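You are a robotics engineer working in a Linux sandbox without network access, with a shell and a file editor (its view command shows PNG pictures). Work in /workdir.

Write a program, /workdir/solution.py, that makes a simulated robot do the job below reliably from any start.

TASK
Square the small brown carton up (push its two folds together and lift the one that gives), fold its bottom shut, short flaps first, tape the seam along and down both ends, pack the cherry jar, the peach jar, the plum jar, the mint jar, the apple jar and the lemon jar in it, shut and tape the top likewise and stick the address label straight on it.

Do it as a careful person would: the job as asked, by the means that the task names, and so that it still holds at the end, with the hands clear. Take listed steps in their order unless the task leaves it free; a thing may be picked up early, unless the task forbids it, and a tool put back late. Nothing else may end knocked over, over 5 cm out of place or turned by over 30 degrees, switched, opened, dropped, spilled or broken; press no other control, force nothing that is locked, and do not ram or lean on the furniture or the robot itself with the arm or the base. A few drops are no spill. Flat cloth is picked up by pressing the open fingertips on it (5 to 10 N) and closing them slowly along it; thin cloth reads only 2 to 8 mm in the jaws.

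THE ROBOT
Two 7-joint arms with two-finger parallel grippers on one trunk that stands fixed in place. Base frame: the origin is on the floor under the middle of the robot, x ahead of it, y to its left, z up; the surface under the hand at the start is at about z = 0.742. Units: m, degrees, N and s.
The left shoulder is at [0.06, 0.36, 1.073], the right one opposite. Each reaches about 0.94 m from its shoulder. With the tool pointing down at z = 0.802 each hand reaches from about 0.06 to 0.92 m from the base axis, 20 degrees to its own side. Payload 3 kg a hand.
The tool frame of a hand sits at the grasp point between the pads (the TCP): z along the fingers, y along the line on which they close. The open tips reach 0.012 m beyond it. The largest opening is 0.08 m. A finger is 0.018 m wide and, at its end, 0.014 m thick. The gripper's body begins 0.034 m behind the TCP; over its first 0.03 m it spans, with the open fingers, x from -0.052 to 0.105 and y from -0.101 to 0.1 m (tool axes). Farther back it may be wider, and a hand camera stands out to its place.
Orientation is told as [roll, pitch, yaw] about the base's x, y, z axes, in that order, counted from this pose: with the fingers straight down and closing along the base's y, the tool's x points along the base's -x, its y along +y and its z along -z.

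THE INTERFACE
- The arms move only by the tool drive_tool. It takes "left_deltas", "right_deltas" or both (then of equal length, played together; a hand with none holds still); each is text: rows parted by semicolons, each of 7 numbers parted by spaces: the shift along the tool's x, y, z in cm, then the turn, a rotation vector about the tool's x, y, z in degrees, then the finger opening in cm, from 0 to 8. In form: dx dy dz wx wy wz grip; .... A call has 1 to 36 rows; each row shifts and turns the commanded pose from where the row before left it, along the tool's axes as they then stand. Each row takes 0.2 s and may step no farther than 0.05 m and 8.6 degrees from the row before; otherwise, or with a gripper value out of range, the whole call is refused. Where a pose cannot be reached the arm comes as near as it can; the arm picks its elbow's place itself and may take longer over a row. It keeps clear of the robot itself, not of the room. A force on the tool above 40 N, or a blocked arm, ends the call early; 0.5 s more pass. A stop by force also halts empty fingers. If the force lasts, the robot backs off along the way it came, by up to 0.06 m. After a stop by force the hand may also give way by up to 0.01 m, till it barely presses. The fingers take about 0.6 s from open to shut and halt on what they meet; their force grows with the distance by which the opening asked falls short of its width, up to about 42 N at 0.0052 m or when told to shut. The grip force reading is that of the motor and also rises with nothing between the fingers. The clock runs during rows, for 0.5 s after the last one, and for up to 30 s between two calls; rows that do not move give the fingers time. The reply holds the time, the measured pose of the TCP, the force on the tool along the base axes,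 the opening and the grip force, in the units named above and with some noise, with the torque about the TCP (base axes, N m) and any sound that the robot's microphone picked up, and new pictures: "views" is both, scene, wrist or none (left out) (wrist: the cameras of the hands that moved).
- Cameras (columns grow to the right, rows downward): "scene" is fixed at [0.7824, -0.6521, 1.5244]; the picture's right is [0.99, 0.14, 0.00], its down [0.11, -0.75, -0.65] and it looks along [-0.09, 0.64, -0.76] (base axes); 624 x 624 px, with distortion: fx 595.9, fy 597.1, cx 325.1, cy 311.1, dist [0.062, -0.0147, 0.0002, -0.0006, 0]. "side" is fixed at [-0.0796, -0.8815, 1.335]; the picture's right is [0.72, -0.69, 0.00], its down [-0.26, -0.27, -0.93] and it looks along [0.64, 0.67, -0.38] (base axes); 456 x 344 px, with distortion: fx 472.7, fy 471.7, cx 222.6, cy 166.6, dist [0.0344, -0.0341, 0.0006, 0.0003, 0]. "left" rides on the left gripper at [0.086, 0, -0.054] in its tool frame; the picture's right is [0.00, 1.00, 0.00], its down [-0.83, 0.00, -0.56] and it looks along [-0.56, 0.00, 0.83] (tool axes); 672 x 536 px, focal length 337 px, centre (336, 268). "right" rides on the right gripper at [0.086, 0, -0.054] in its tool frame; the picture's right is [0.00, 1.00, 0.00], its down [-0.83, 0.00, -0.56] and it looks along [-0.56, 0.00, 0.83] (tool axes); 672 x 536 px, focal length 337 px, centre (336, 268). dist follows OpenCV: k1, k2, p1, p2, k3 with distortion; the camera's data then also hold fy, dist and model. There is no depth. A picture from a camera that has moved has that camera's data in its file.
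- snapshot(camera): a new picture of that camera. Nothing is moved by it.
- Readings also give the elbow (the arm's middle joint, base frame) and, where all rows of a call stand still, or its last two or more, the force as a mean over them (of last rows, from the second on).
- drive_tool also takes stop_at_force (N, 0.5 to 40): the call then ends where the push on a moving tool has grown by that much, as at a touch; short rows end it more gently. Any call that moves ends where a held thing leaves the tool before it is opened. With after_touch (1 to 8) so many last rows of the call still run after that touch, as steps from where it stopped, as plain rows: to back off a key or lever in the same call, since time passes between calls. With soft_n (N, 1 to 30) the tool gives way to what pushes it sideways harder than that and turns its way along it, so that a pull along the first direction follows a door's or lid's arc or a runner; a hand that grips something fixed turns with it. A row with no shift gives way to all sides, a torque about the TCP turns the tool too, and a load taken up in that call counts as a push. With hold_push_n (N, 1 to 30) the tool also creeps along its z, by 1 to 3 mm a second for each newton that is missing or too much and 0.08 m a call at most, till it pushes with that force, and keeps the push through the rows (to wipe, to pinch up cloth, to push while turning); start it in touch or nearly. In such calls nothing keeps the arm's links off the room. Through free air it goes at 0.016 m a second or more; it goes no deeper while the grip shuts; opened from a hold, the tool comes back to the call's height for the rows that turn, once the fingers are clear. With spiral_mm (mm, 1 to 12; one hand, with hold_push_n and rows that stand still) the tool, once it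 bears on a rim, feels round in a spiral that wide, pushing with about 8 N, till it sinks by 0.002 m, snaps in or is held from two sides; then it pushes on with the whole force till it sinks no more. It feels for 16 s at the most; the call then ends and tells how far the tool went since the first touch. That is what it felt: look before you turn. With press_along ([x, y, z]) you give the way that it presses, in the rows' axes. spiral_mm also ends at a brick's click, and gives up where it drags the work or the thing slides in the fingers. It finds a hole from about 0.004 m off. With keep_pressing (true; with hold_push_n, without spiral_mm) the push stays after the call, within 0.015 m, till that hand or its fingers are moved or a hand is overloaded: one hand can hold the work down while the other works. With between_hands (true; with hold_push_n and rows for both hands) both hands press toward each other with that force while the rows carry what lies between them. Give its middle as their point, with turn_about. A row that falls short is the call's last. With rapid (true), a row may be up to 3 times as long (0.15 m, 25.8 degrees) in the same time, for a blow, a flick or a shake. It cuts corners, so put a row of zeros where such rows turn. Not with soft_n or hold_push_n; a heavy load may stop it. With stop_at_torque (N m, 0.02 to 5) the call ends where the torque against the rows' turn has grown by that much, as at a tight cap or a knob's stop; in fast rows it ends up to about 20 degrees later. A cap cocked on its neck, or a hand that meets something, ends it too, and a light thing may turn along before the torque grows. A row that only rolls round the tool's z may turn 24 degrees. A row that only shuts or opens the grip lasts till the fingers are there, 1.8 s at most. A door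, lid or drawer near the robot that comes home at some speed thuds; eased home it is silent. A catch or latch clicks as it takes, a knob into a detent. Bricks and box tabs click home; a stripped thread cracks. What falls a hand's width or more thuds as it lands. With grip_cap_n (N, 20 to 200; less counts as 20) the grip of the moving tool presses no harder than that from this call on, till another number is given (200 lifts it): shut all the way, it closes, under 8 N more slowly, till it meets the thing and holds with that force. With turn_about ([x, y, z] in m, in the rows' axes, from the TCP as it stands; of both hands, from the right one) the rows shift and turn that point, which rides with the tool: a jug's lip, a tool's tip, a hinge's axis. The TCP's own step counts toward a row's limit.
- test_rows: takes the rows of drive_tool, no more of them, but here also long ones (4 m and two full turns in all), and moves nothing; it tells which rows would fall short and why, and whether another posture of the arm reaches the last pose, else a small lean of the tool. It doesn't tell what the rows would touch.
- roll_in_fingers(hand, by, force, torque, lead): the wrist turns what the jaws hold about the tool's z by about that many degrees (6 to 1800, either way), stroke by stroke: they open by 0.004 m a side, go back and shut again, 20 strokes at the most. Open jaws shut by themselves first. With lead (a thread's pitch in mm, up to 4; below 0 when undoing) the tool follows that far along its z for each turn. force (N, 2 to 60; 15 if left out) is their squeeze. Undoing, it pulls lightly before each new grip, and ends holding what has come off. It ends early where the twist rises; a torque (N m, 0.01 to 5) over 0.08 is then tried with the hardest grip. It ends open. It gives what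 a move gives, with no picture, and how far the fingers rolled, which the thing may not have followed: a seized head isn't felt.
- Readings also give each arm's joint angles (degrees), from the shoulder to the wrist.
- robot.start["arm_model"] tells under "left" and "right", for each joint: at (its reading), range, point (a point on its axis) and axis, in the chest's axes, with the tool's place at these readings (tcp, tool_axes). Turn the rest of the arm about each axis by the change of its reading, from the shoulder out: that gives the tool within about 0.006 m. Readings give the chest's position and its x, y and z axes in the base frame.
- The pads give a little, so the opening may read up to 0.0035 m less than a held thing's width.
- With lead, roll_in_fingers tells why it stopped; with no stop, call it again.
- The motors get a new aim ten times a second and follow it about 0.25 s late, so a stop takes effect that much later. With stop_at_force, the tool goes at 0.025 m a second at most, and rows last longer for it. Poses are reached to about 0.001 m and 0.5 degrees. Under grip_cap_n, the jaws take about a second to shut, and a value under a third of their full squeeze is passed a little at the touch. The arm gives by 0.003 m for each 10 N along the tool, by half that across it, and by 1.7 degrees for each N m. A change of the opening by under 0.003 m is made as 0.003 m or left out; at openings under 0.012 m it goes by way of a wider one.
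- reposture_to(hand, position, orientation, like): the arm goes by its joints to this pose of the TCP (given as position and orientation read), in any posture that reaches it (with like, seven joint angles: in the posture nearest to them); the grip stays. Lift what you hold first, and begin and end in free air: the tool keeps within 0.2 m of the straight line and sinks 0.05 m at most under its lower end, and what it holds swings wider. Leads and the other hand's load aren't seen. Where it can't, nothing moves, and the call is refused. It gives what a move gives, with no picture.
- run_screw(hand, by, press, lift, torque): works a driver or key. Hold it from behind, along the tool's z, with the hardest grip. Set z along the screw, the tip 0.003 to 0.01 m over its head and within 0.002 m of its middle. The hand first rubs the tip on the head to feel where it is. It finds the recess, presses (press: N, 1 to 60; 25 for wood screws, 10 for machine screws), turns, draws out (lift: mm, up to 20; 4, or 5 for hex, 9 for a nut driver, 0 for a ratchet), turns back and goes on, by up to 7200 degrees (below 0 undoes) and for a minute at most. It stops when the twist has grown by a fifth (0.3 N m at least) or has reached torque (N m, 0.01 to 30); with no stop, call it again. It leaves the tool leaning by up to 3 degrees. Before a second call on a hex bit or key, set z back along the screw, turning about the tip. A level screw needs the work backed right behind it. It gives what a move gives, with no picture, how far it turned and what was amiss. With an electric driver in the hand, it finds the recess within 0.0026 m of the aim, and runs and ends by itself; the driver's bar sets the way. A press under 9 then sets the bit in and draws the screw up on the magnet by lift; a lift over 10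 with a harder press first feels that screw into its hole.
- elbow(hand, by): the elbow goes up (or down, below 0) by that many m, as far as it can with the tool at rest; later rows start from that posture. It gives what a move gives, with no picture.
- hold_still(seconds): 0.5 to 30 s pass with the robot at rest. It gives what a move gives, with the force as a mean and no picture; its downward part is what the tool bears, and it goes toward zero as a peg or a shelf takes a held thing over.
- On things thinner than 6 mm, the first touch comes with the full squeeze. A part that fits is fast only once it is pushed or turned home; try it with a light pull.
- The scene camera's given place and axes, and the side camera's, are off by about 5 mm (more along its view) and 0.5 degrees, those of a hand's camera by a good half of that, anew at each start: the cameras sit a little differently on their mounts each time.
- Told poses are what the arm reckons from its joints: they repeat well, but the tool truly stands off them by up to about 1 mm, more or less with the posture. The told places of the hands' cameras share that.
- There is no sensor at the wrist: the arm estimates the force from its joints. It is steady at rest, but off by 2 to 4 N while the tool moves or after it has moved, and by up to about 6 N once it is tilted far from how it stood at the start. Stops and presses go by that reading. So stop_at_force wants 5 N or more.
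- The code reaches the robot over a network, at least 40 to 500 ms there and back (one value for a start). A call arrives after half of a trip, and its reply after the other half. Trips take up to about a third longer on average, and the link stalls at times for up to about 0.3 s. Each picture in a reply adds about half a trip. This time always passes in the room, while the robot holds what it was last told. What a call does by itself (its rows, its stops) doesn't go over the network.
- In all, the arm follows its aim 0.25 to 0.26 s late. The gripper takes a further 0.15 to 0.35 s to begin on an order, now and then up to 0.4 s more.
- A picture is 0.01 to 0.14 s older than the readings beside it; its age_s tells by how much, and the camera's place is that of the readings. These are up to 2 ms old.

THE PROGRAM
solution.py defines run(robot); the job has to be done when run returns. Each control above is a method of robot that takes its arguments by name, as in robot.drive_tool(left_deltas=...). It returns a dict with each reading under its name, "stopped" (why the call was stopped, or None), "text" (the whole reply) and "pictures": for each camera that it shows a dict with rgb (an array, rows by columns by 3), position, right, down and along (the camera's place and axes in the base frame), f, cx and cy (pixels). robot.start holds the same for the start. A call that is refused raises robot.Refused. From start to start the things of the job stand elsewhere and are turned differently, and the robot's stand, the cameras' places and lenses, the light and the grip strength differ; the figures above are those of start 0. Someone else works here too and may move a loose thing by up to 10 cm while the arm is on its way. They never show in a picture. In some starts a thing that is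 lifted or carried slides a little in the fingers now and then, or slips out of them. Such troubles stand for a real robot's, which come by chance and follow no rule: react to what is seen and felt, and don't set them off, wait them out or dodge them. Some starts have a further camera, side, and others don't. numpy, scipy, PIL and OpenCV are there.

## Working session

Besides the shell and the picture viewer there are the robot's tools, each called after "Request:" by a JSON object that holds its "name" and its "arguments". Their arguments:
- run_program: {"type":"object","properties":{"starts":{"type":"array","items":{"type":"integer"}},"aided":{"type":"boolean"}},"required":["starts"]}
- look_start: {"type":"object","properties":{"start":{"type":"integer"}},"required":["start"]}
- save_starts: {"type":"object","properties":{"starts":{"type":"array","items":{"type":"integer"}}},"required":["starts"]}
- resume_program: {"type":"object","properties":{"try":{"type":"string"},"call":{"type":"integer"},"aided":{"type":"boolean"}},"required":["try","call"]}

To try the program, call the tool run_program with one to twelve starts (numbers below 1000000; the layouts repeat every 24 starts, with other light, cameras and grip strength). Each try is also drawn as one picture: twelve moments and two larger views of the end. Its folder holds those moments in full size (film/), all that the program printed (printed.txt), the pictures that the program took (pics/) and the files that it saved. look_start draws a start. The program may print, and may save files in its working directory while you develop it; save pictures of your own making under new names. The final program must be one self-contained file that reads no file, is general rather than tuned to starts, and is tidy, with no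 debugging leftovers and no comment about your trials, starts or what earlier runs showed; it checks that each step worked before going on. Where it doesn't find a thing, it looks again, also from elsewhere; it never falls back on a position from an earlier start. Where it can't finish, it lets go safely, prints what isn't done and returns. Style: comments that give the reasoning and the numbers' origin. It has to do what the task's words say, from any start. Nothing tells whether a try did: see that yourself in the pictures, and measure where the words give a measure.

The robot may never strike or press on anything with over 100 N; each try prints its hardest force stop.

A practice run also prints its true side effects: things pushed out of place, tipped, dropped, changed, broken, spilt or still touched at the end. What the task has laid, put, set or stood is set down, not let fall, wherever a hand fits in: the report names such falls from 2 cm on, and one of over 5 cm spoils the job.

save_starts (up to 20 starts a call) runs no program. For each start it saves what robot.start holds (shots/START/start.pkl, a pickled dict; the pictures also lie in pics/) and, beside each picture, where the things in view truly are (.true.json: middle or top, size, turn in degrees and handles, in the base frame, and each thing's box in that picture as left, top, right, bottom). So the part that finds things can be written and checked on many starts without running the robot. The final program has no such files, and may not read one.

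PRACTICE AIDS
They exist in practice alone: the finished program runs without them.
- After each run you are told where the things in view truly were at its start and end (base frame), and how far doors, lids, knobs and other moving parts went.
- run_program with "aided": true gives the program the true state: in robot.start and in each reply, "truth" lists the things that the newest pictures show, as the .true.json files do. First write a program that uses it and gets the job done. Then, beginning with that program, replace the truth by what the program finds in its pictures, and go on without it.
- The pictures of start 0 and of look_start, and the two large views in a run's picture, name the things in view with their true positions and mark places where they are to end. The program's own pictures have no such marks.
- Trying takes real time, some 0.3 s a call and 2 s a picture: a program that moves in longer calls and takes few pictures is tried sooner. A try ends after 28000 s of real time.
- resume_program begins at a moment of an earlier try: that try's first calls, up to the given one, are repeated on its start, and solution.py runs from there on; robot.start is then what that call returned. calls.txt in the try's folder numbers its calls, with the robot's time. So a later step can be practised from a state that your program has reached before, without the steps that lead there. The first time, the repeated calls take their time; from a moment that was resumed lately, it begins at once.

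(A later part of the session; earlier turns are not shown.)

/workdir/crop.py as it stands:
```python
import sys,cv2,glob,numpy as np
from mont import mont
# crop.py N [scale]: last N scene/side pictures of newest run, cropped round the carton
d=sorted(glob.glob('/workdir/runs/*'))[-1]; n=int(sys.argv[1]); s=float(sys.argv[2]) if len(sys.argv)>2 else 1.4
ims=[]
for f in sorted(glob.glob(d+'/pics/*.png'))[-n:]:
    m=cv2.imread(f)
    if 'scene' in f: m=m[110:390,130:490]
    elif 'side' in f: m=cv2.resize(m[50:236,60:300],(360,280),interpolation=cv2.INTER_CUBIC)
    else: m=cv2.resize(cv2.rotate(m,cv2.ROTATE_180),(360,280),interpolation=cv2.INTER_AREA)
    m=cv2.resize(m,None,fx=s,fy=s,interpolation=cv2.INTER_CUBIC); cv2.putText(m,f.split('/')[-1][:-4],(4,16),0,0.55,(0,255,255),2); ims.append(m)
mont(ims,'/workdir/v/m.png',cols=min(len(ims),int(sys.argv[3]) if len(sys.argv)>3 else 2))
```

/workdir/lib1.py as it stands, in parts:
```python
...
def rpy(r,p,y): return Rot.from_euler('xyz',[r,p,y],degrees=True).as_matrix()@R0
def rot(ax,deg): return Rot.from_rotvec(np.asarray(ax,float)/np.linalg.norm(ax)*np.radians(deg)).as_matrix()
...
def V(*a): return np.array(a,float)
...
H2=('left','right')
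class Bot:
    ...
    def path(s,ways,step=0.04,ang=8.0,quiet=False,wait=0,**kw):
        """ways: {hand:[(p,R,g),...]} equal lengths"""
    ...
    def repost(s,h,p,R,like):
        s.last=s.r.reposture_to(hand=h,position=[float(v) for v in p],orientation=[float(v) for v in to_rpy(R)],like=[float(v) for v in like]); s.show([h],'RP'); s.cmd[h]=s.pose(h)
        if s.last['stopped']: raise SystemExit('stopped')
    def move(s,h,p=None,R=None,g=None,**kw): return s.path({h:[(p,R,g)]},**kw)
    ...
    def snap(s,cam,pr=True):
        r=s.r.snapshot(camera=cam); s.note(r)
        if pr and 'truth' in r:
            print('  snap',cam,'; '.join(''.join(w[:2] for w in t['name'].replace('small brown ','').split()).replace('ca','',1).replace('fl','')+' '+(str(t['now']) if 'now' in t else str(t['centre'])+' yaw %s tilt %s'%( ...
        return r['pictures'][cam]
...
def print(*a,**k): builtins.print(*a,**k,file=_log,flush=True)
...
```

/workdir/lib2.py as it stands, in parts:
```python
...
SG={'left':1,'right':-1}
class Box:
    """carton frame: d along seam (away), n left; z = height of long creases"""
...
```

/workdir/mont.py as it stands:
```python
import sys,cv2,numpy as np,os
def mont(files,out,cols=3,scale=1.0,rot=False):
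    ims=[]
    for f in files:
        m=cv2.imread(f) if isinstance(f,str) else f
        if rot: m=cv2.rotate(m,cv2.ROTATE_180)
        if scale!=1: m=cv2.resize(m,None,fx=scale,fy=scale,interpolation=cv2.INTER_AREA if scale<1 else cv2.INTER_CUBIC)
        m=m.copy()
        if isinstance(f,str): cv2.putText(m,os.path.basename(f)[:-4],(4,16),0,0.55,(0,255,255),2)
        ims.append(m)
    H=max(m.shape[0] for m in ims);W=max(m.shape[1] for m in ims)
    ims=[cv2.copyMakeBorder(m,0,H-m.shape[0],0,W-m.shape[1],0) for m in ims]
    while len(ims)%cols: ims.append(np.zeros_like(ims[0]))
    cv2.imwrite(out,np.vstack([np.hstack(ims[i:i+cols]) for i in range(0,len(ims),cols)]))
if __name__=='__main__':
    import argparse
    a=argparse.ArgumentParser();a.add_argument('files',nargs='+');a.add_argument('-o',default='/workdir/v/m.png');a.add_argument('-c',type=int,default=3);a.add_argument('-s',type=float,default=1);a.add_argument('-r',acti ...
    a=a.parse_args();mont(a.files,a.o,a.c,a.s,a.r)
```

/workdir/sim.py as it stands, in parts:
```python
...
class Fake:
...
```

```bash
cd /workdir; W=170 ./lg ; python3 crop.py 6 1.2 3
```

```text
/workdir/runs/040_start0
   r [0.6721, 0.011, 0.9251] [-0.2, -41.4, 149.8] F [7.9, 4.3, 22.0] T [-0.52, 0.07, -0.13] g 0.0797 0.0 [9, 65, 30, 45, 8, 97, -122]  
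   r [0.6713, 0.0114, 0.9253] [-0.3, -41.6, 149.9] F [9.0, 6.6, 22.1] T [-0.52, 0.24, 0.04] g 0.0797 0.1 [4, 69, 44, 45, -5, 97, -118]  
  RP l [0.7229, 0.3211, 0.9709] [0.0, 0.2, -171.6] F [-0.4, 0.4, 0.5] T [-0.04, -0.01, 0.22] g 0.0797 0.0 [14, 26, -12, 98, 7, 56, -172]  
   l [0.7221, 0.3206, 0.7707] [0.0, -0.1, -171.2] F [-0.3, 1.8, -1.1] T [0.01, 0.0, 0.12] g 0.0499 0.0 [11, 46, -8, 98, 10, 37, -174]  
   l [0.7221, 0.321, 0.7711] [0.0, -0.1, -171.2] F [0.0, 1.5, 0.0] T [0.03, 0.38, 0.17] g 0.022 42.3 [11, 45, -8, 98, 10, 37, -174]  
   l [0.7218, 0.3209, 0.9202] [-0.1, -0.4, -171.2] F [-1.0, 0.3, -3.9] T [0.01, 0.21, 0.14] g 0.022 41.9 [13, 30, -11, 100, 7, 51, -172]  
    gun [ 42. -17.  -1.] [-51.   0.  -0.] 9.0 0 ctn [0.687, -0.07, 0.863] 29.0
   l [0.4688, -0.0073, 1.1515] [58.2, -89.9, -120.9] F [2.1, 1.8, -3.1] T [0.27, 0.19, -0.14] g 0.022 42.0 [27, -17, 10, 145, 141, 46, -148]  
    gun [ 42. -17.   0.] [-51.   0.  -0.] 80.0 90 ctn [0.687, -0.07, 0.863] 29.0
   l [0.4971, -0.0828, 1.0367] [-28.4, -89.8, -34.2] F [4.2, 1.8, -3.2] T [0.09, 0.15, -0.5] g 0.022 41.3 [27, 7, 13, 135, 152, 55, -165]  
   l [0.5151, -0.0726, 1.0366] [-78.0, -89.2, 15.4] F [0.0, 0.7, -3.3] T [-0.21, 0.41, -0.23] g 0.022 41.9 [26, 8, 12, 134, 149, 55, -162]  
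    []
    gun [ 42. -18.   0.] [-51.   0.  -0.] -173.0 90 ctn [0.687, -0.07, 0.863] 29.0
   l [0.516, -0.0732, 1.0829] [-87.8, -89.1, 25.2] F [0.5, 0.4, -5.1] T [-0.28, 0.35, -0.04] g 0.022 41.6 [26, 3, 12, 133, 148, 50, -158]  
    []
   l [0.5594, -0.0505, 1.1088] [-90.1, -79.8, 27.6] F [1.3, 0.6, 3.6] T [0.01, 0.06, -0.16] g 0.022 42.1 [23, 4, 10, 128, 141, 49, -142]  
    ['heard: rip']
    gun [ 42. -18.  -0.] [-52.  -1.   0.] -153.0 90 ctn [0.687, -0.07, 0.863] 29.0
   l [0.5784, -0.0403, 1.1089] [-90.4, -79.5, 27.9] F [0.0, 1.3, 4.9] T [-0.19, 0.33, -0.25] g 0.022 42.4 [22, 5, 10, 127, 138, 50, -140]  
    ['heard: rip']
    gun [ 42. -18.  -0.] [-52.   0.   0.] -153.0 90 ctn [0.687, -0.07, 0.863] 29.0
   r [0.6791, -0.0669, 0.9254] [0.0, -37.7, 117.0] F [-8.9, -4.3, 31.3] T [0.06, 0.38, -0.08] g 0.08 0.5 [-21, 50, 49, 90, 2, 59, -100]  
   l [0.8306, 0.091, 1.0663] [-90.0, -40.8, 27.6] F [1.4, 0.3, 2.5] T [-0.44, 0.8, -0.3] g 0.022 41.7 [11, 39, 0, 85, 114, 59, -81]  
    ['heard: rip, rip, rip, rip']
    gun [ 42. -18.  -0.] [-51.  -0.  -0.] -153.0 90 ctn [0.688, -0.071, 0.863] 29.0
   l [0.8518, 0.1036, 1.0404] [-89.8, -43.4, 27.4] F [10.3, 4.4, -1.1] T [0.74, -0.73, -0.4] g 0.0223 41.7 [10, 44, -1, 79, 113, 60, -83]  
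    ['heard: rip, rip']
   l [0.851, 0.1027, 1.0215] [-89.7, -43.4, 27.3] F [7.6, 5.4, -1.4] T [0.67, -0.57, -0.17] g 0.0223 41.4 [10, 46, -1, 79, 114, 61, -84]  
    ['heard: rip']
   l [0.8502, 0.1027, 1.0015] [-89.7, -43.5, 27.4] F [8.9, 5.0, -0.6] T [0.84, -0.64, -0.16] g 0.0223 42.1 [10, 48, 0, 79, 114, 61, -86]  
    []
    gun [ 43. -16.   0.] [-52.  -1.   1.] -153.0 90 ctn [0.688, -0.071, 0.863] 29.0
   l [0.8414, 0.0976, 1.008] [-89.6, -47.3, 27.5] F [9.1, 5.3, -3.0] T [0.66, -0.53, -0.13] g 0.0223 41.7 [10, 45, 0, 82, 115, 61, -91]  
    ['heard: snap']
   l [0.8116, 0.0809, 1.1272] [-90.0, -64.7, 27.3] F [3.3, 3.2, -2.5] T [0.26, 0.13, -0.23] g 0.022 42.3 [14, 31, -2, 89, 113, 58, -101]  
    []
   l [0.6157, 0.0918, 1.1706] [-97.6, -89.5, 35.2] F [3.2, 1.1, -2.4] T [0.29, 0.23, -0.33] g 0.022 42.0 [16, -3, 0, 130, 119, 57, -135]  
    []
    gun [ 43. -18.   0.] [-50.  -1.   1.] -170.0 90 ctn [0.688, -0.071, 0.863] 29.0
   l [0.7209, 0.3207, 0.7712] [-0.1, -0.2, -171.3] F [-0.8, -0.3, -3.2] T [0.1, 0.16, 0.04] g 0.022 42.1 [12, 46, -10, 98, 11, 37, -175]  
   r [0.7604, -0.0816, 1.0214] [0.2, 0.3, 149.9] F [-1.5, 2.2, -0.5] T [-0.31, -0.14, 0.0] g 0.08 0.0 [-1, 48, 39, 62, -29, 78, -116]  
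  snap right  [0.688, -0.071, 0.863] yaw 29.0 tilt 90; frbo 90.3; ribo 90.0; babo 90.3; riwa 90.5; lebo 90.0; frto 1.8
  snap scene  [0.688, -0.071, 0.863] yaw 29.0 tilt 90; frbo 90.3; ribo 90.0; babo 90.3; riwa 90.5; lebo 90.0; frto 1.8
  snap side  [0.688, -0.071, 0.863] yaw 29.0 tilt 90; frbo 90.3; ribo 90.0; babo 90.3; riwa 90.5; lebo 90.0; frto 1.8
```

View /workdir/v/m.png

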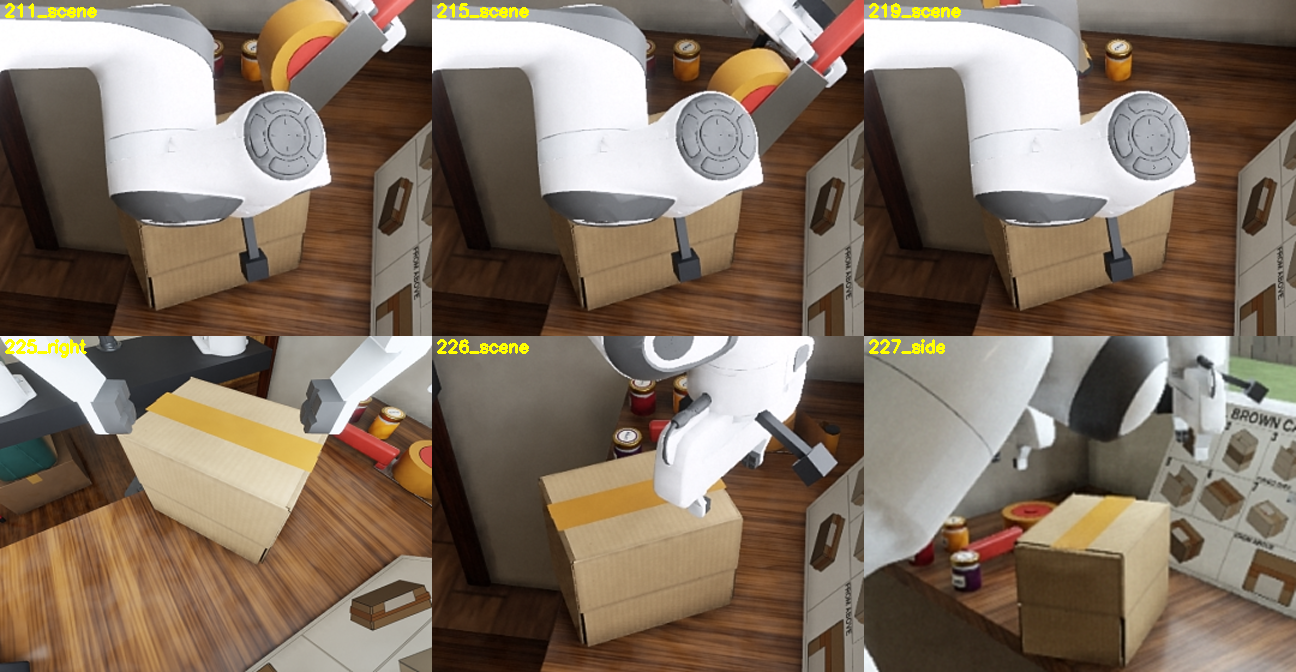

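```bash
cd /workdir
./rp; cat >> lib2.py <<'E'
def flip_pose(h,c,psi,roll,tilt,pre):
    """c: point midway between the fingertip faces' centres when flat on the walls"""
    sg=SG[h]; Q=rot(Z,psi)@rot(Y,roll)
    R=np.column_stack([-Z,X*sg,-Y*sg]); s=1 if tilt>=0 else -1
    edge=V(0,sg*(0.078-pre),0.009*s); Rt=rot(X,sg*tilt)@R
    return (c+Q@(edge-Rt@V(-0.009*s,0,0.012)),Q@Rt,8)
def flip(b,B,B2,fake=False):
    c=B.p(0,0,-0.0455); hi=V(B2.c[0],B2.c[1],0.96); c2=V(B2.c[0],B2.c[1],0.742+0.047)
    for h in H2:
        p,R,_=flip_pose(h,c+Z*0.14,B.psi,0,42,-0.04); b.repost(h,p,R,[10,15,0,115,70*SG[h]**2,45,-160])
    W=lambda *a:{h:[flip_pose(h,*x) for x in a] for h in H2}
    b.path(W((c,B.psi,0,42,-0.02),(c,B.psi,0,42,-0.004)),step=0.02)
    b.path(W((c,B.psi,0,42,0.004)),step=0.003,wait=2); b.snap('scene')
    b.path(W(*[(c+(hi-c)*t,B.psi+(B2.psi-B.psi)*t,0,42*min(1,1.25*(1-t)),0.004) for t in np.linspace(0.1,1,10)]),wait=1); b.snap('scene')
    b.path(W(*[(hi,B2.psi,r,0,0.004) for r in np.linspace(0,90,13)[1:]]),wait=1); b.snap('scene')
    b.path(W(*[(hi,B2.psi,r,0,0.004) for r in np.linspace(90,180,13)[1:]]),wait=1); b.snap('scene')
    b.path(W(*[(hi+(c2+Z*0.02-hi)*t,B2.psi,180,-38*min(1,1.2*t),0.004) for t in np.linspace(0.1,1,10)]),wait=1)
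    b.path(W((c2,B2.psi,180,-38,0.004)),step=0.005,wait=2); b.snap('scene')
    b.path(W((c2,B2.psi,180,-38,-0.015),(c2+Z*0.2,B2.psi,180,-38,-0.04))); b.snap('scene')
E
cat > solution.py <<'E'
import sys; sys.path.insert(0,'/workdir')
from lib2 import *
def run(robot,fake=False):
    b=Bot(robot); B=Box((0.651,-0.004),29,0.9085); B2=Box((0.64,0),15,0.8345)
    b.move('right',[0.68,-0.25,1.05],rpy(0,0,120)); b.move('left',[0.62,0.3,1.05])
    flip(b,B,B2); b.snap('side')
if __name__=='__main__':
    import sim
    run(sim.Fake(q={'left':[13,30,-11,100,7,51,-172],'right':[-1,48,39,62,-29,78,-116]}),True)
E
python3 solution.py
```

```text
184 368.0 s snapshot;  1 r arms 247 wall 96 r[-26,19,41,101,-14,64,-101]
  2 l arms 333 wall 75 l[18,4,-12,117,1,60,-166]
  3 l REPOST arms 269 wall 75 l[17,2,7,133,83,27,-109]
  4 r REPOST arms 240 wall 101 r[11,41,-5,71,47,90,-121]
  5 lr arms 168 wall 105 l[19,24,8,123,106,24,-135] r[14,49,-3,78,49,78,-129]
  6 lr arms 152 wall 141 l[19,24,8,121,106,24,-135] r[15,49,-3,79,49,77,-129]
  7 lr arms 152 wall 84 l[4,25,8,125,111,75,-153] r[-1,44,9,93,79,92,-136]
  8 lr arms 154 wall 75 l[-1,25,12,125,110,73,-63] r[1,43,6,93,80,94,-47]
  9 lr arms 154 wall 66 l[-5,26,17,124,109,72,26] r[3,43,3,93,82,95,43]
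 10 lr arms 132 wall 70 lz 59 rz 59 l[9,34,12,117,94,35,38] r[18,45,-6,95,66,65,45]
 11 lr arms 132 wall 117 lz 39 rz 39 l[9,37,12,116,95,35,35] r[18,48,-6,94,67,65,44]
 12 lr arms 170 wall 88 lz 39 rz 39 l[6,8,10,128,77,43,61] r[17,28,-10,97,58,77,56]
```

Request:
{"name": "resume_program", "arguments": {"try": "040_start0", "call": 184, "aided": true}}

```text
start 0: the program crashed; ended at 394 s after 14 calls; force stops 1, the hardest at 60 N; side effects: gift carton is still touched; gift carton back is still touched; gift carton back bottom is still touched; picture: runs/041_start0/film.png
truly, at the start (base frame, m): small brown carton middle [0.71, 0.045, 0.744], turned -90.0 degrees; cherry jar middle [0.645, 0.215, 0.77], turned -105.0 degrees; small brown carton inside top [0.67, 0.045, 0.82], turned -90.0 degrees; peach jar middle [0.736, 0.18, 0.77], turned -87.0 degrees; plum jar middle [0.809, 0.215, 0.77], turned -91.0 degrees; mint jar middle [0.636, -0.4, 0.77], turned -87.0 degrees; apple jar middle [0.667, -0.257, 0.77], turned -166.0 degrees; lemon jar middle [0.897, -0.303, 0.77], turned -11.0 degrees; address label middle [0.76, -0.395, 0.817], turned -90.0 degrees; small brown carton left bottom flap middle [0.63, 0.075, 0.75], turned to 0.0 degrees (shut 90.0, open 0.0); small brown carton front bottom flap middle [0.626, 0.045, 0.744], turned to 0.0 degrees (shut 90.0, open 0.0); small brown carton right bottom flap middle [0.63, -0.135, 0.746], turned to -0.0 degrees (shut 90.0, open 0.0); small brown carton back bottom flap middle [0.626, -0.105, 0.753], turned to 0.0 degrees (shut 90.0, open 0.0); small brown carton left wall middle [0.71, 0.075, 0.75], turned to 2.0 degrees (shut 90.0, open 0.0); label feeder middle [0.786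, -0.395, 0.779], turned -90.0 degrees; small brown carton right wall middle [0.71, -0.135, 0.746], turned to 2.0 degrees (shut 90.0, open 0.0)
truly, at the end (base frame, m): small brown carton middle [0.598, -0.09, 0.863], turned 16.0 degrees; cherry jar middle [0.584, 0.4, 0.77], turned -105.0 degrees; small brown carton inside top [0.576, -0.016, 0.903], turned 16.0 degrees; peach jar middle [0.661, 0.41, 0.77], turned -117.0 degrees; plum jar middle [0.585, 0.252, 0.77], turned -91.0 degrees; mint jar middle [0.681, -0.55, 0.77], turned -87.0 degrees; apple jar middle [0.6, -0.55, 0.77], turned -166.0 degrees; lemon jar middle [0.897, -0.303, 0.77], turned -11.0 degrees; address label middle [0.76, -0.395, 0.817], turned -90.0 degrees; small brown carton right bottom flap middle [0.642, 0.003, 0.905], turned to 90.0 degrees (shut 90.0, open 0.0); small brown carton front bottom flap middle [0.587, -0.053, 0.909], turned to 90.3 degrees (shut 90.0, open 0.0); small brown carton back bottom flap middle [0.564, 0.021, 0.909], turned to 90.3 degrees (shut 90.0, open 0.0); small brown carton back wall middle [0.553, 0.057, 0.863], turned to 89.5 degrees (shut 90.0, open 0.0); small brown carton right wall middle [0.678, 0.014, 0.863], turned to 90.5 degrees (shut 90.0, open 0.0); small brown carton front top flap middle [0.598, -0.089, 0.78], turned to 0.5 degrees (shut 90.0, open 0.0); small brown carton back top flap middle [0.553, 0.057, 0.78], turned to 0.2 degrees (shut 90.0, open 0.0)
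truly, parts that move: small brown carton left bottom flap turns from 90 (shut) to 0 (open) degrees: 0 at the start, 0 to 90 on the way, 90 at the end; small brown carton front bottom flap turns from 90 (shut) to 0 (open) degrees: 0 at the start, 0 to 90.3 on the way, 90.3 at the end; small brown carton right bottom flap turns from 90 (shut) to 0 (open) degrees: -0 at the start, -0 to 90 on the way, 90 at the end; small brown carton back bottom flap turns from 90 (shut) to 0 (open) degrees: 0 at the start, 0 to 90.3 on the way, 90.3 at the end; small brown carton left wall turns from 90 (shut) to 0 (open) degrees: 2 at the start, 2 to 90.9 on the way, 90.5 at the end; small brown carton right wall turns from 90 (shut) to 0 (open) degrees: 2 at the start, 2 to 90.9 on the way, 90.5 at the end; small brown carton back wall turns from 90 (shut) to 0 (open) degrees: 89.1 at the start, 89.1 to 89.5 on the way, 89.5 at the end; small brown carton front top flap turns from 90 (shut) to 0 (open) degrees: 1.9 at the start, -0.2 to 1.9 on the way, 0.5 at the end
stopped: stopped in row 6 (left hand): the force on the tool passed its limit at 60 N (the readings are from after the stop); the commanded pose is now the measured one
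```

```bash
cd /workdir; W=170 ./lg ; python3 crop.py 7 1.0 4
```

```text
/workdir/runs/041_start0
   r [0.6813, -0.249, 1.0491] [0.0, 0.2, 119.9] F [0.2, 0.5, -0.1] T [-0.1, 0.07, 0.02] g 0.08 0.0 [-25, 19, 40, 101, -14, 64, -101]  
   l [0.6193, 0.2997, 1.0501] [-0.1, -0.1, -171.2] F [1.0, 2.0, -0.5] T [-0.11, 0.18, 0.04] g 0.0499 0.1 [18, 4, -12, 117, 1, 59, -166]  
  RP l [0.5867, 0.1126, 1.0128] [0.1, -48.2, -61.2] F [0.8, 1.2, 1.2] T [0.05, 0.21, 0.09] g 0.0499 0.0 [25, 2, -1, 133, 83, 27, -110]  
  RP r [0.7157, -0.1202, 1.0132] [0.2, -47.9, 118.9] F [1.0, 0.2, -1.1] T [-0.03, 0.18, 0.02] g 0.08 0.0 [0, 42, 12, 72, 37, 86, -118]  
   l [0.6037, 0.0811, 0.8735] [-0.2, -47.6, -60.7] F [0.7, 0.7, 1.1] T [0.14, 0.22, 0.01] g 0.08 0.0 [28, 23, -2, 123, 107, 27, -134]  
   r [0.698, -0.0886, 0.8732] [0.2, -47.8, 118.9] F [-0.1, -1.0, -0.6] T [0.05, 0.17, -0.11] g 0.08 0.0 [3, 50, 13, 79, 37, 73, -124]  
   l [0.6071, 0.0781, 0.8728] [-0.2, -47.5, -60.7] F [-3.9, 8.0, 0.9] T [0.1, 0.35, -0.12] g 0.08 0.0 [28, 24, -2, 122, 106, 26, -133]  
   r [0.6968, -0.0857, 0.8745] [-0.3, -47.8, 119.3] F [4.2, -7.1, -2.7] T [0.22, 0.23, 0.02] g 0.08 0.0 [3, 49, 13, 79, 38, 72, -125]  
  snap scene  [0.689, -0.071, 0.863] yaw 29.0 tilt 90; bawa 89.5; frbo 90.3; babo 90.3; bato 0.0; frto 1.4; ribo 90.0; lebo 90.0
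   l [0.6177, 0.0836, 0.9611] [-37.0, -89.7, -37.7] F [3.3, 2.6, -1.1] T [-0.04, 0.15, -0.4] g 0.08 0.1 [12, 24, -2, 125, 113, 77, -152]  
   r [0.6622, -0.0832, 0.96] [-94.7, -89.6, -160.5] F [1.5, -3.6, -1.4] T [-0.07, 0.17, 0.04] g 0.08 0.0 [-14, 46, 26, 94, 70, 84, -135]  
  snap scene  [0.663, -0.076, 0.863] yaw 21.0 tilt 90; frbo 90.3; babo 90.3; bawa 89.5; ribo 90.0; lebo 90.0; riwa 90.5; lewa 90.5
   l [0.6191, 0.0837, 0.9644] [-90.1, -0.3, 15.4] F [4.4, 2.8, 9.4] T [0.06, 0.17, -0.33] g 0.079 0.0 [7, 24, 4, 125, 112, 76, -62]  
   r [0.6632, -0.0819, 0.9639] [90.4, -0.4, 14.5] F [5.2, -0.3, 6.8] T [0.12, -0.02, 0.04] g 0.079 0.0 [-11, 45, 21, 94, 73, 86, -46]  
  snap scene  [0.632, -0.083, 0.863] yaw 21.0 tilt 90; frbo 90.3; babo 90.3; ribo 90.0; bawa 89.5; lebo 90.0; riwa 90.5; frto 0.1
   l [0.6175, 0.0832, 0.9606] [24.6, 89.7, 129.9] F [2.8, 1.2, -0.3] T [0.05, 0.15, -0.14] g 0.08 0.2 [3, 24, 8, 125, 111, 74, 27]  
   r [0.6619, -0.0822, 0.9596] [152.5, 89.8, 77.4] F [-0.3, -2.1, -0.9] T [-0.12, 0.17, -0.2] g 0.08 0.0 [-7, 45, 16, 94, 75, 89, 44]  
  snap scene  [0.6, -0.092, 0.863] yaw 21.0 tilt 90; frbo 90.3; ribo 90.0; babo 90.3; bawa 89.5; riwa 90.5; lebo 90.0; frto 0.0
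   l [0.6229, 0.0869, 0.9192] [8.0, 71.9, 112.2] F [2.1, 4.9, 4.0] T [0.08, 0.33, -0.2] g 0.08 0.0 [8, 24, 6, 122, 102, 58, 37] stopped in row 6 (left hand): the force on
   r [0.6644, -0.0864, 0.9065] [-2.0, 71.0, -76.7] F [-3.0, -3.2, -4.4] T [0.53, 0.24, -0.43] g 0.08 0.0 [0, 42, 11, 95, 66, 76, 46] stopped in row 6 (left hand): the for
```

View /workdir/v/m.png

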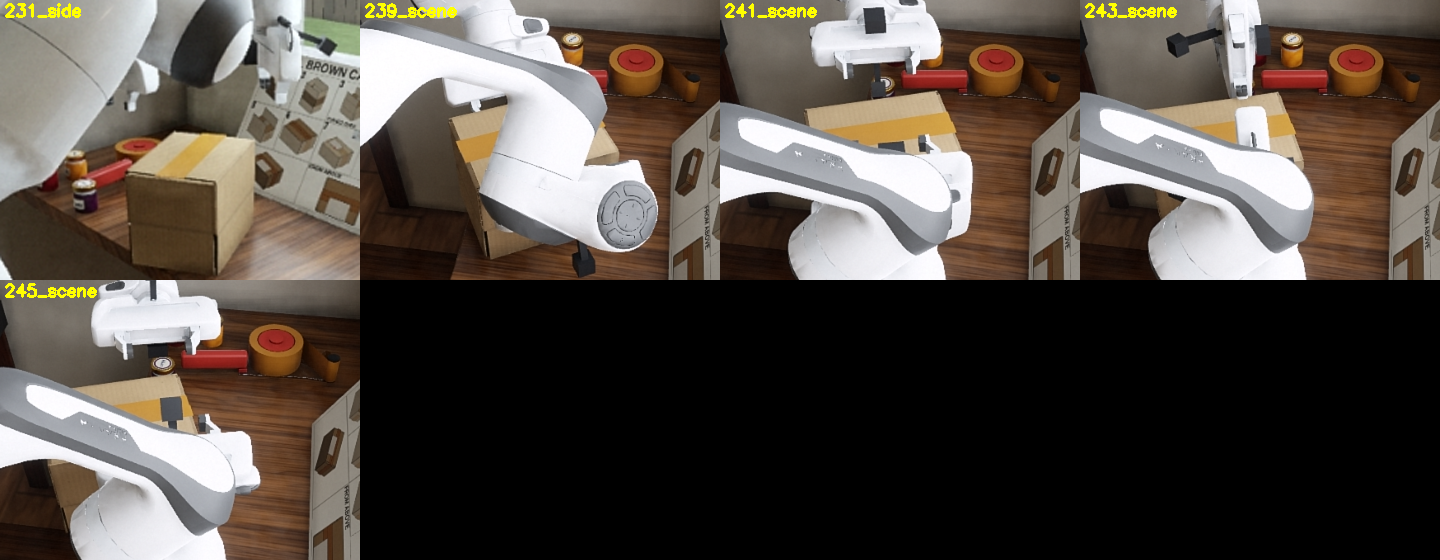

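```bash
cd /workdir; cat > solution.py <<'E'
import sys; sys.path.insert(0,'/workdir')
from lib2 import *
def st(b): b.snap('scene',False); t=b.T['carton']; print('      ',t['centre'],t['yaw'],t['tilt'],[l for l in b.last['text'].split('\n') if 'heard' in l])
def run(robot,fake=False):
    b=Bot(robot); B=Box((0.651,-0.004),29,0.9085); c=B.p(0,0,-0.0455)
    W=lambda *a:{h:[flip_pose(h,*x) for x in a] for h in H2}
    b.path(W((c,B.psi,0,42,0.005)),step=0.003,wait=2)
    b.path(W((c+Z*0.01,B.psi,0,42,0.005)),step=0.005,wait=2); st(b)
    b.path(W((c+Z*0.02,B.psi,0,42,0.005)),step=0.005,wait=2); st(b)
    for t in(32,22,12,2):
        b.path(W((c+Z*(0.02+(42-t)*0.001),B.psi,0,t,0.005)),ang=3,wait=2); st(b)
E
grep -n "" runs/041_start0/calls.txt | sed -n '186,193p'
```

```text
186:186 372.2 s drive_tool
187:187 375.7 s reposture_to
188:188 378.4 s reposture_to
189:189 380.9 s drive_tool
190:190 382.5 s drive_tool
191:191 382.6 s snapshot
192:192 385.5 s drive_tool
193:193 385.6 s snapshot
```

Request:
{"name": "resume_program", "arguments": {"try": "041_start0", "call": 189, "aided": true}}

```text
start 0: the program ran to its end; ended at 394 s after 13 calls; force stops 0; side effects: gift carton is still touched; gift carton back is still touched; picture: runs/042_start0/film.png
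truly, at the start (base frame, m): small brown carton middle [0.71, 0.045, 0.744], turned -90.0 degrees; cherry jar middle [0.645, 0.215, 0.77], turned -105.0 degrees; small brown carton inside top [0.67, 0.045, 0.82], turned -90.0 degrees; peach jar middle [0.736, 0.18, 0.77], turned -87.0 degrees; plum jar middle [0.809, 0.215, 0.77], turned -91.0 degrees; mint jar middle [0.636, -0.4, 0.77], turned -87.0 degrees; apple jar middle [0.667, -0.257, 0.77], turned -166.0 degrees; lemon jar middle [0.897, -0.303, 0.77], turned -11.0 degrees; address label middle [0.76, -0.395, 0.817], turned -90.0 degrees; small brown carton left bottom flap middle [0.63, 0.075, 0.75], turned to 0.0 degrees (shut 90.0, open 0.0); small brown carton front bottom flap middle [0.626, 0.045, 0.744], turned to 0.0 degrees (shut 90.0, open 0.0); small brown carton right bottom flap middle [0.63, -0.135, 0.746], turned to -0.0 degrees (shut 90.0, open 0.0); small brown carton back bottom flap middle [0.626, -0.105, 0.753], turned to 0.0 degrees (shut 90.0, open 0.0); small brown carton left wall middle [0.71, 0.075, 0.75], turned to 2.0 degrees (shut 90.0, open 0.0); label feeder middle [0.786, -0.395, 0.779], turned -90.0 degrees; small brown carton right wall middle [0.71, -0.135, 0.746], turned to 2.0 degrees (shut 90.0, open 0.0)
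truly, at the end (base frame, m): small brown carton middle [0.688, -0.073, 0.878], turned 29.0 degrees; cherry jar middle [0.584, 0.4, 0.77], turned -105.0 degrees; small brown carton inside top [0.652, -0.005, 0.917], turned 29.0 degrees; peach jar middle [0.661, 0.41, 0.77], turned -117.0 degrees; plum jar middle [0.585, 0.252, 0.77], turned -91.0 degrees; mint jar middle [0.681, -0.55, 0.77], turned -87.0 degrees; apple jar middle [0.6, -0.55, 0.77], turned -166.0 degrees; lemon jar middle [0.897, -0.303, 0.77], turned -11.0 degrees; address label middle [0.76, -0.395, 0.817], turned -90.0 degrees; small brown carton back wall middle [0.613, 0.062, 0.877], turned to 89.5 degrees (shut 90.0, open 0.0); small brown carton front bottom flap middle [0.67, -0.039, 0.923], turned to 90.3 degrees (shut 90.0, open 0.0); small brown carton back bottom flap middle [0.632, 0.028, 0.922], turned to 90.2 degrees (shut 90.0, open 0.0); small brown carton right bottom flap middle [0.711, 0.027, 0.919], turned to 89.9 degrees (shut 90.0, open 0.0); small brown carton left bottom flap middle [0.59, -0.038, 0.919], turned to 89.9 degrees (shut 90.0, open 0.0); small brown carton back top flap middle [0.614, 0.061, 0.793], turned to 0.2 degrees (shut 90.0, open 0.0); small brown carton front top flap middle [0.688, -0.073, 0.794], turned to 1.1 degrees (shut 90.0, open 0.0)
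truly, parts that move: small brown carton left bottom flap turns from 90 (shut) to 0 (open) degrees: 0 at the start, 0 to 90 on the way, 89.9 at the end; small brown carton front bottom flap turns from 90 (shut) to 0 (open) degrees: 0 at the start, 0 to 90.3 on the way, 90.3 at the end; small brown carton right bottom flap turns from 90 (shut) to 0 (open) degrees: -0 at the start, -0 to 90 on the way, 89.9 at the end; small brown carton back bottom flap turns from 90 (shut) to 0 (open) degrees: 0 at the start, 0 to 90.3 on the way, 90.2 at the end; small brown carton left wall turns from 90 (shut) to 0 (open) degrees: 2 at the start, 2 to 90.5 on the way, 90.5 at the end; small brown carton right wall turns from 90 (shut) to 0 (open) degrees: 2 at the start, 2 to 90.5 on the way, 90.5 at the end; small brown carton front top flap turns from 90 (shut) to 0 (open) degrees: 1.8 at the start, 1.1 to 1.8 on the way, 1.1 at the end; small brown carton back wall turns from 90 (shut) to 0 (open) degrees: 89.5 at the start, 89.5 to 89.5 on the way, 89.5 at the end
```

```bash
cd /workdir; W=130 ./lg
```

```text
/workdir/runs/042_start0
   l [0.6072, 0.0774, 0.8732] [0.2, -48.0, -61.0] F [-4.5, 9.4, 0.8] T [0.11, 0.45, -0.2] g 0.08 0.1 [28, 24, -2, 122, 108, 27, -1
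   r [0.6971, -0.0862, 0.8754] [-0.2, -48.0, 119.2] F [5.0, -9.3, -3.0] T [0.21, 0.24, 0.0] g 0.08 0.1 [3, 49, 13, 79, 38, 72, -12
   l [0.6075, 0.0772, 0.8828] [0.2, -48.0, -61.0] F [-4.2, 9.8, -0.8] T [-0.05, 0.33, -0.27] g 0.08 0.1 [28, 23, -1, 122, 106, 26,
   r [0.6974, -0.0865, 0.8845] [-0.1, -48.0, 119.1] F [4.6, -8.6, -3.1] T [0.08, 0.22, 0.02] g 0.08 0.1 [3, 48, 13, 79, 38, 73, -1
       [0.689, -0.072, 0.863] 29.0 90 []
   l [0.6077, 0.0776, 0.893] [0.2, -48.0, -61.1] F [-4.1, 11.0, -0.9] T [-0.12, 0.27, -0.29] g 0.08 0.0 [28, 21, -1, 123, 104, 26,
   r [0.6964, -0.0866, 0.8947] [-0.7, -48.1, 119.4] F [5.8, -10.3, -2.4] T [0.11, 0.17, 0.21] g 0.08 0.1 [2, 47, 14, 80, 38, 73, -
       [0.689, -0.072, 0.863] 29.0 90 []
   l [0.6081, 0.0778, 0.9005] [-0.2, -57.7, -61.0] F [-3.2, 10.2, 0.5] T [0.09, 0.26, -0.31] g 0.08 0.0 [25, 20, -2, 125, 116, 36,
   r [0.6968, -0.0866, 0.9016] [-0.9, -57.8, 119.4] F [6.5, -10.8, -0.4] T [0.18, 0.15, 0.26] g 0.08 0.1 [0, 51, 15, 76, 44, 80, -
       [0.689, -0.072, 0.863] 29.0 90 []
   l [0.608, 0.0758, 0.9094] [0.1, -67.9, -61.3] F [-1.5, 7.9, 3.1] T [-0.14, 0.19, -0.23] g 0.08 0.0 [22, 20, -2, 128, 123, 47, -
   r [0.6959, -0.0837, 0.9108] [-0.6, -68.0, 119.4] F [5.3, -7.9, 2.5] T [-0.03, 0.27, 0.14] g 0.08 0.1 [-3, 55, 18, 72, 48, 86, -
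       [0.688, -0.072, 0.863] 29.0 90 []
   l [0.6087, 0.0748, 0.9151] [0.0, -77.9, -61.1] F [-0.8, 7.8, -0.9] T [0.0, 0.11, -0.46] g 0.08 0.1 [20, 22, -2, 130, 128, 59, -
   r [0.6952, -0.0834, 0.9162] [-2.0, -78.1, 120.7] F [5.9, -7.6, -0.6] T [-0.05, 0.12, 0.19] g 0.08 0.1 [-6, 60, 21, 69, 52, 92, 
       [0.689, -0.072, 0.868] 29.0 90 []
   l [0.6086, 0.0751, 0.9229] [1.1, -88.1, -62.4] F [-1.4, 9.9, 0.4] T [-0.01, 0.21, -0.43] g 0.08 0.0 [17, 24, -2, 131, 131, 71, 
   r [0.6951, -0.0839, 0.9245] [-11.3, -88.1, 129.9] F [5.9, -10.2, 0.1] T [-0.24, 0.1, -0.06] g 0.08 0.1 [-9, 65, 24, 65, 56, 98,
       [0.688, -0.073, 0.878] 29.0 90 []
```

```bash
cd /workdir; ls
```

```text
__pycache__
crop.py
kin.py
lg
lib0.py
lib1.py
lib2.py
log.txt
mont.py
pics
rp
runs
shots
sim.py
solution.py
start0
tr.py
v
vt.py
```

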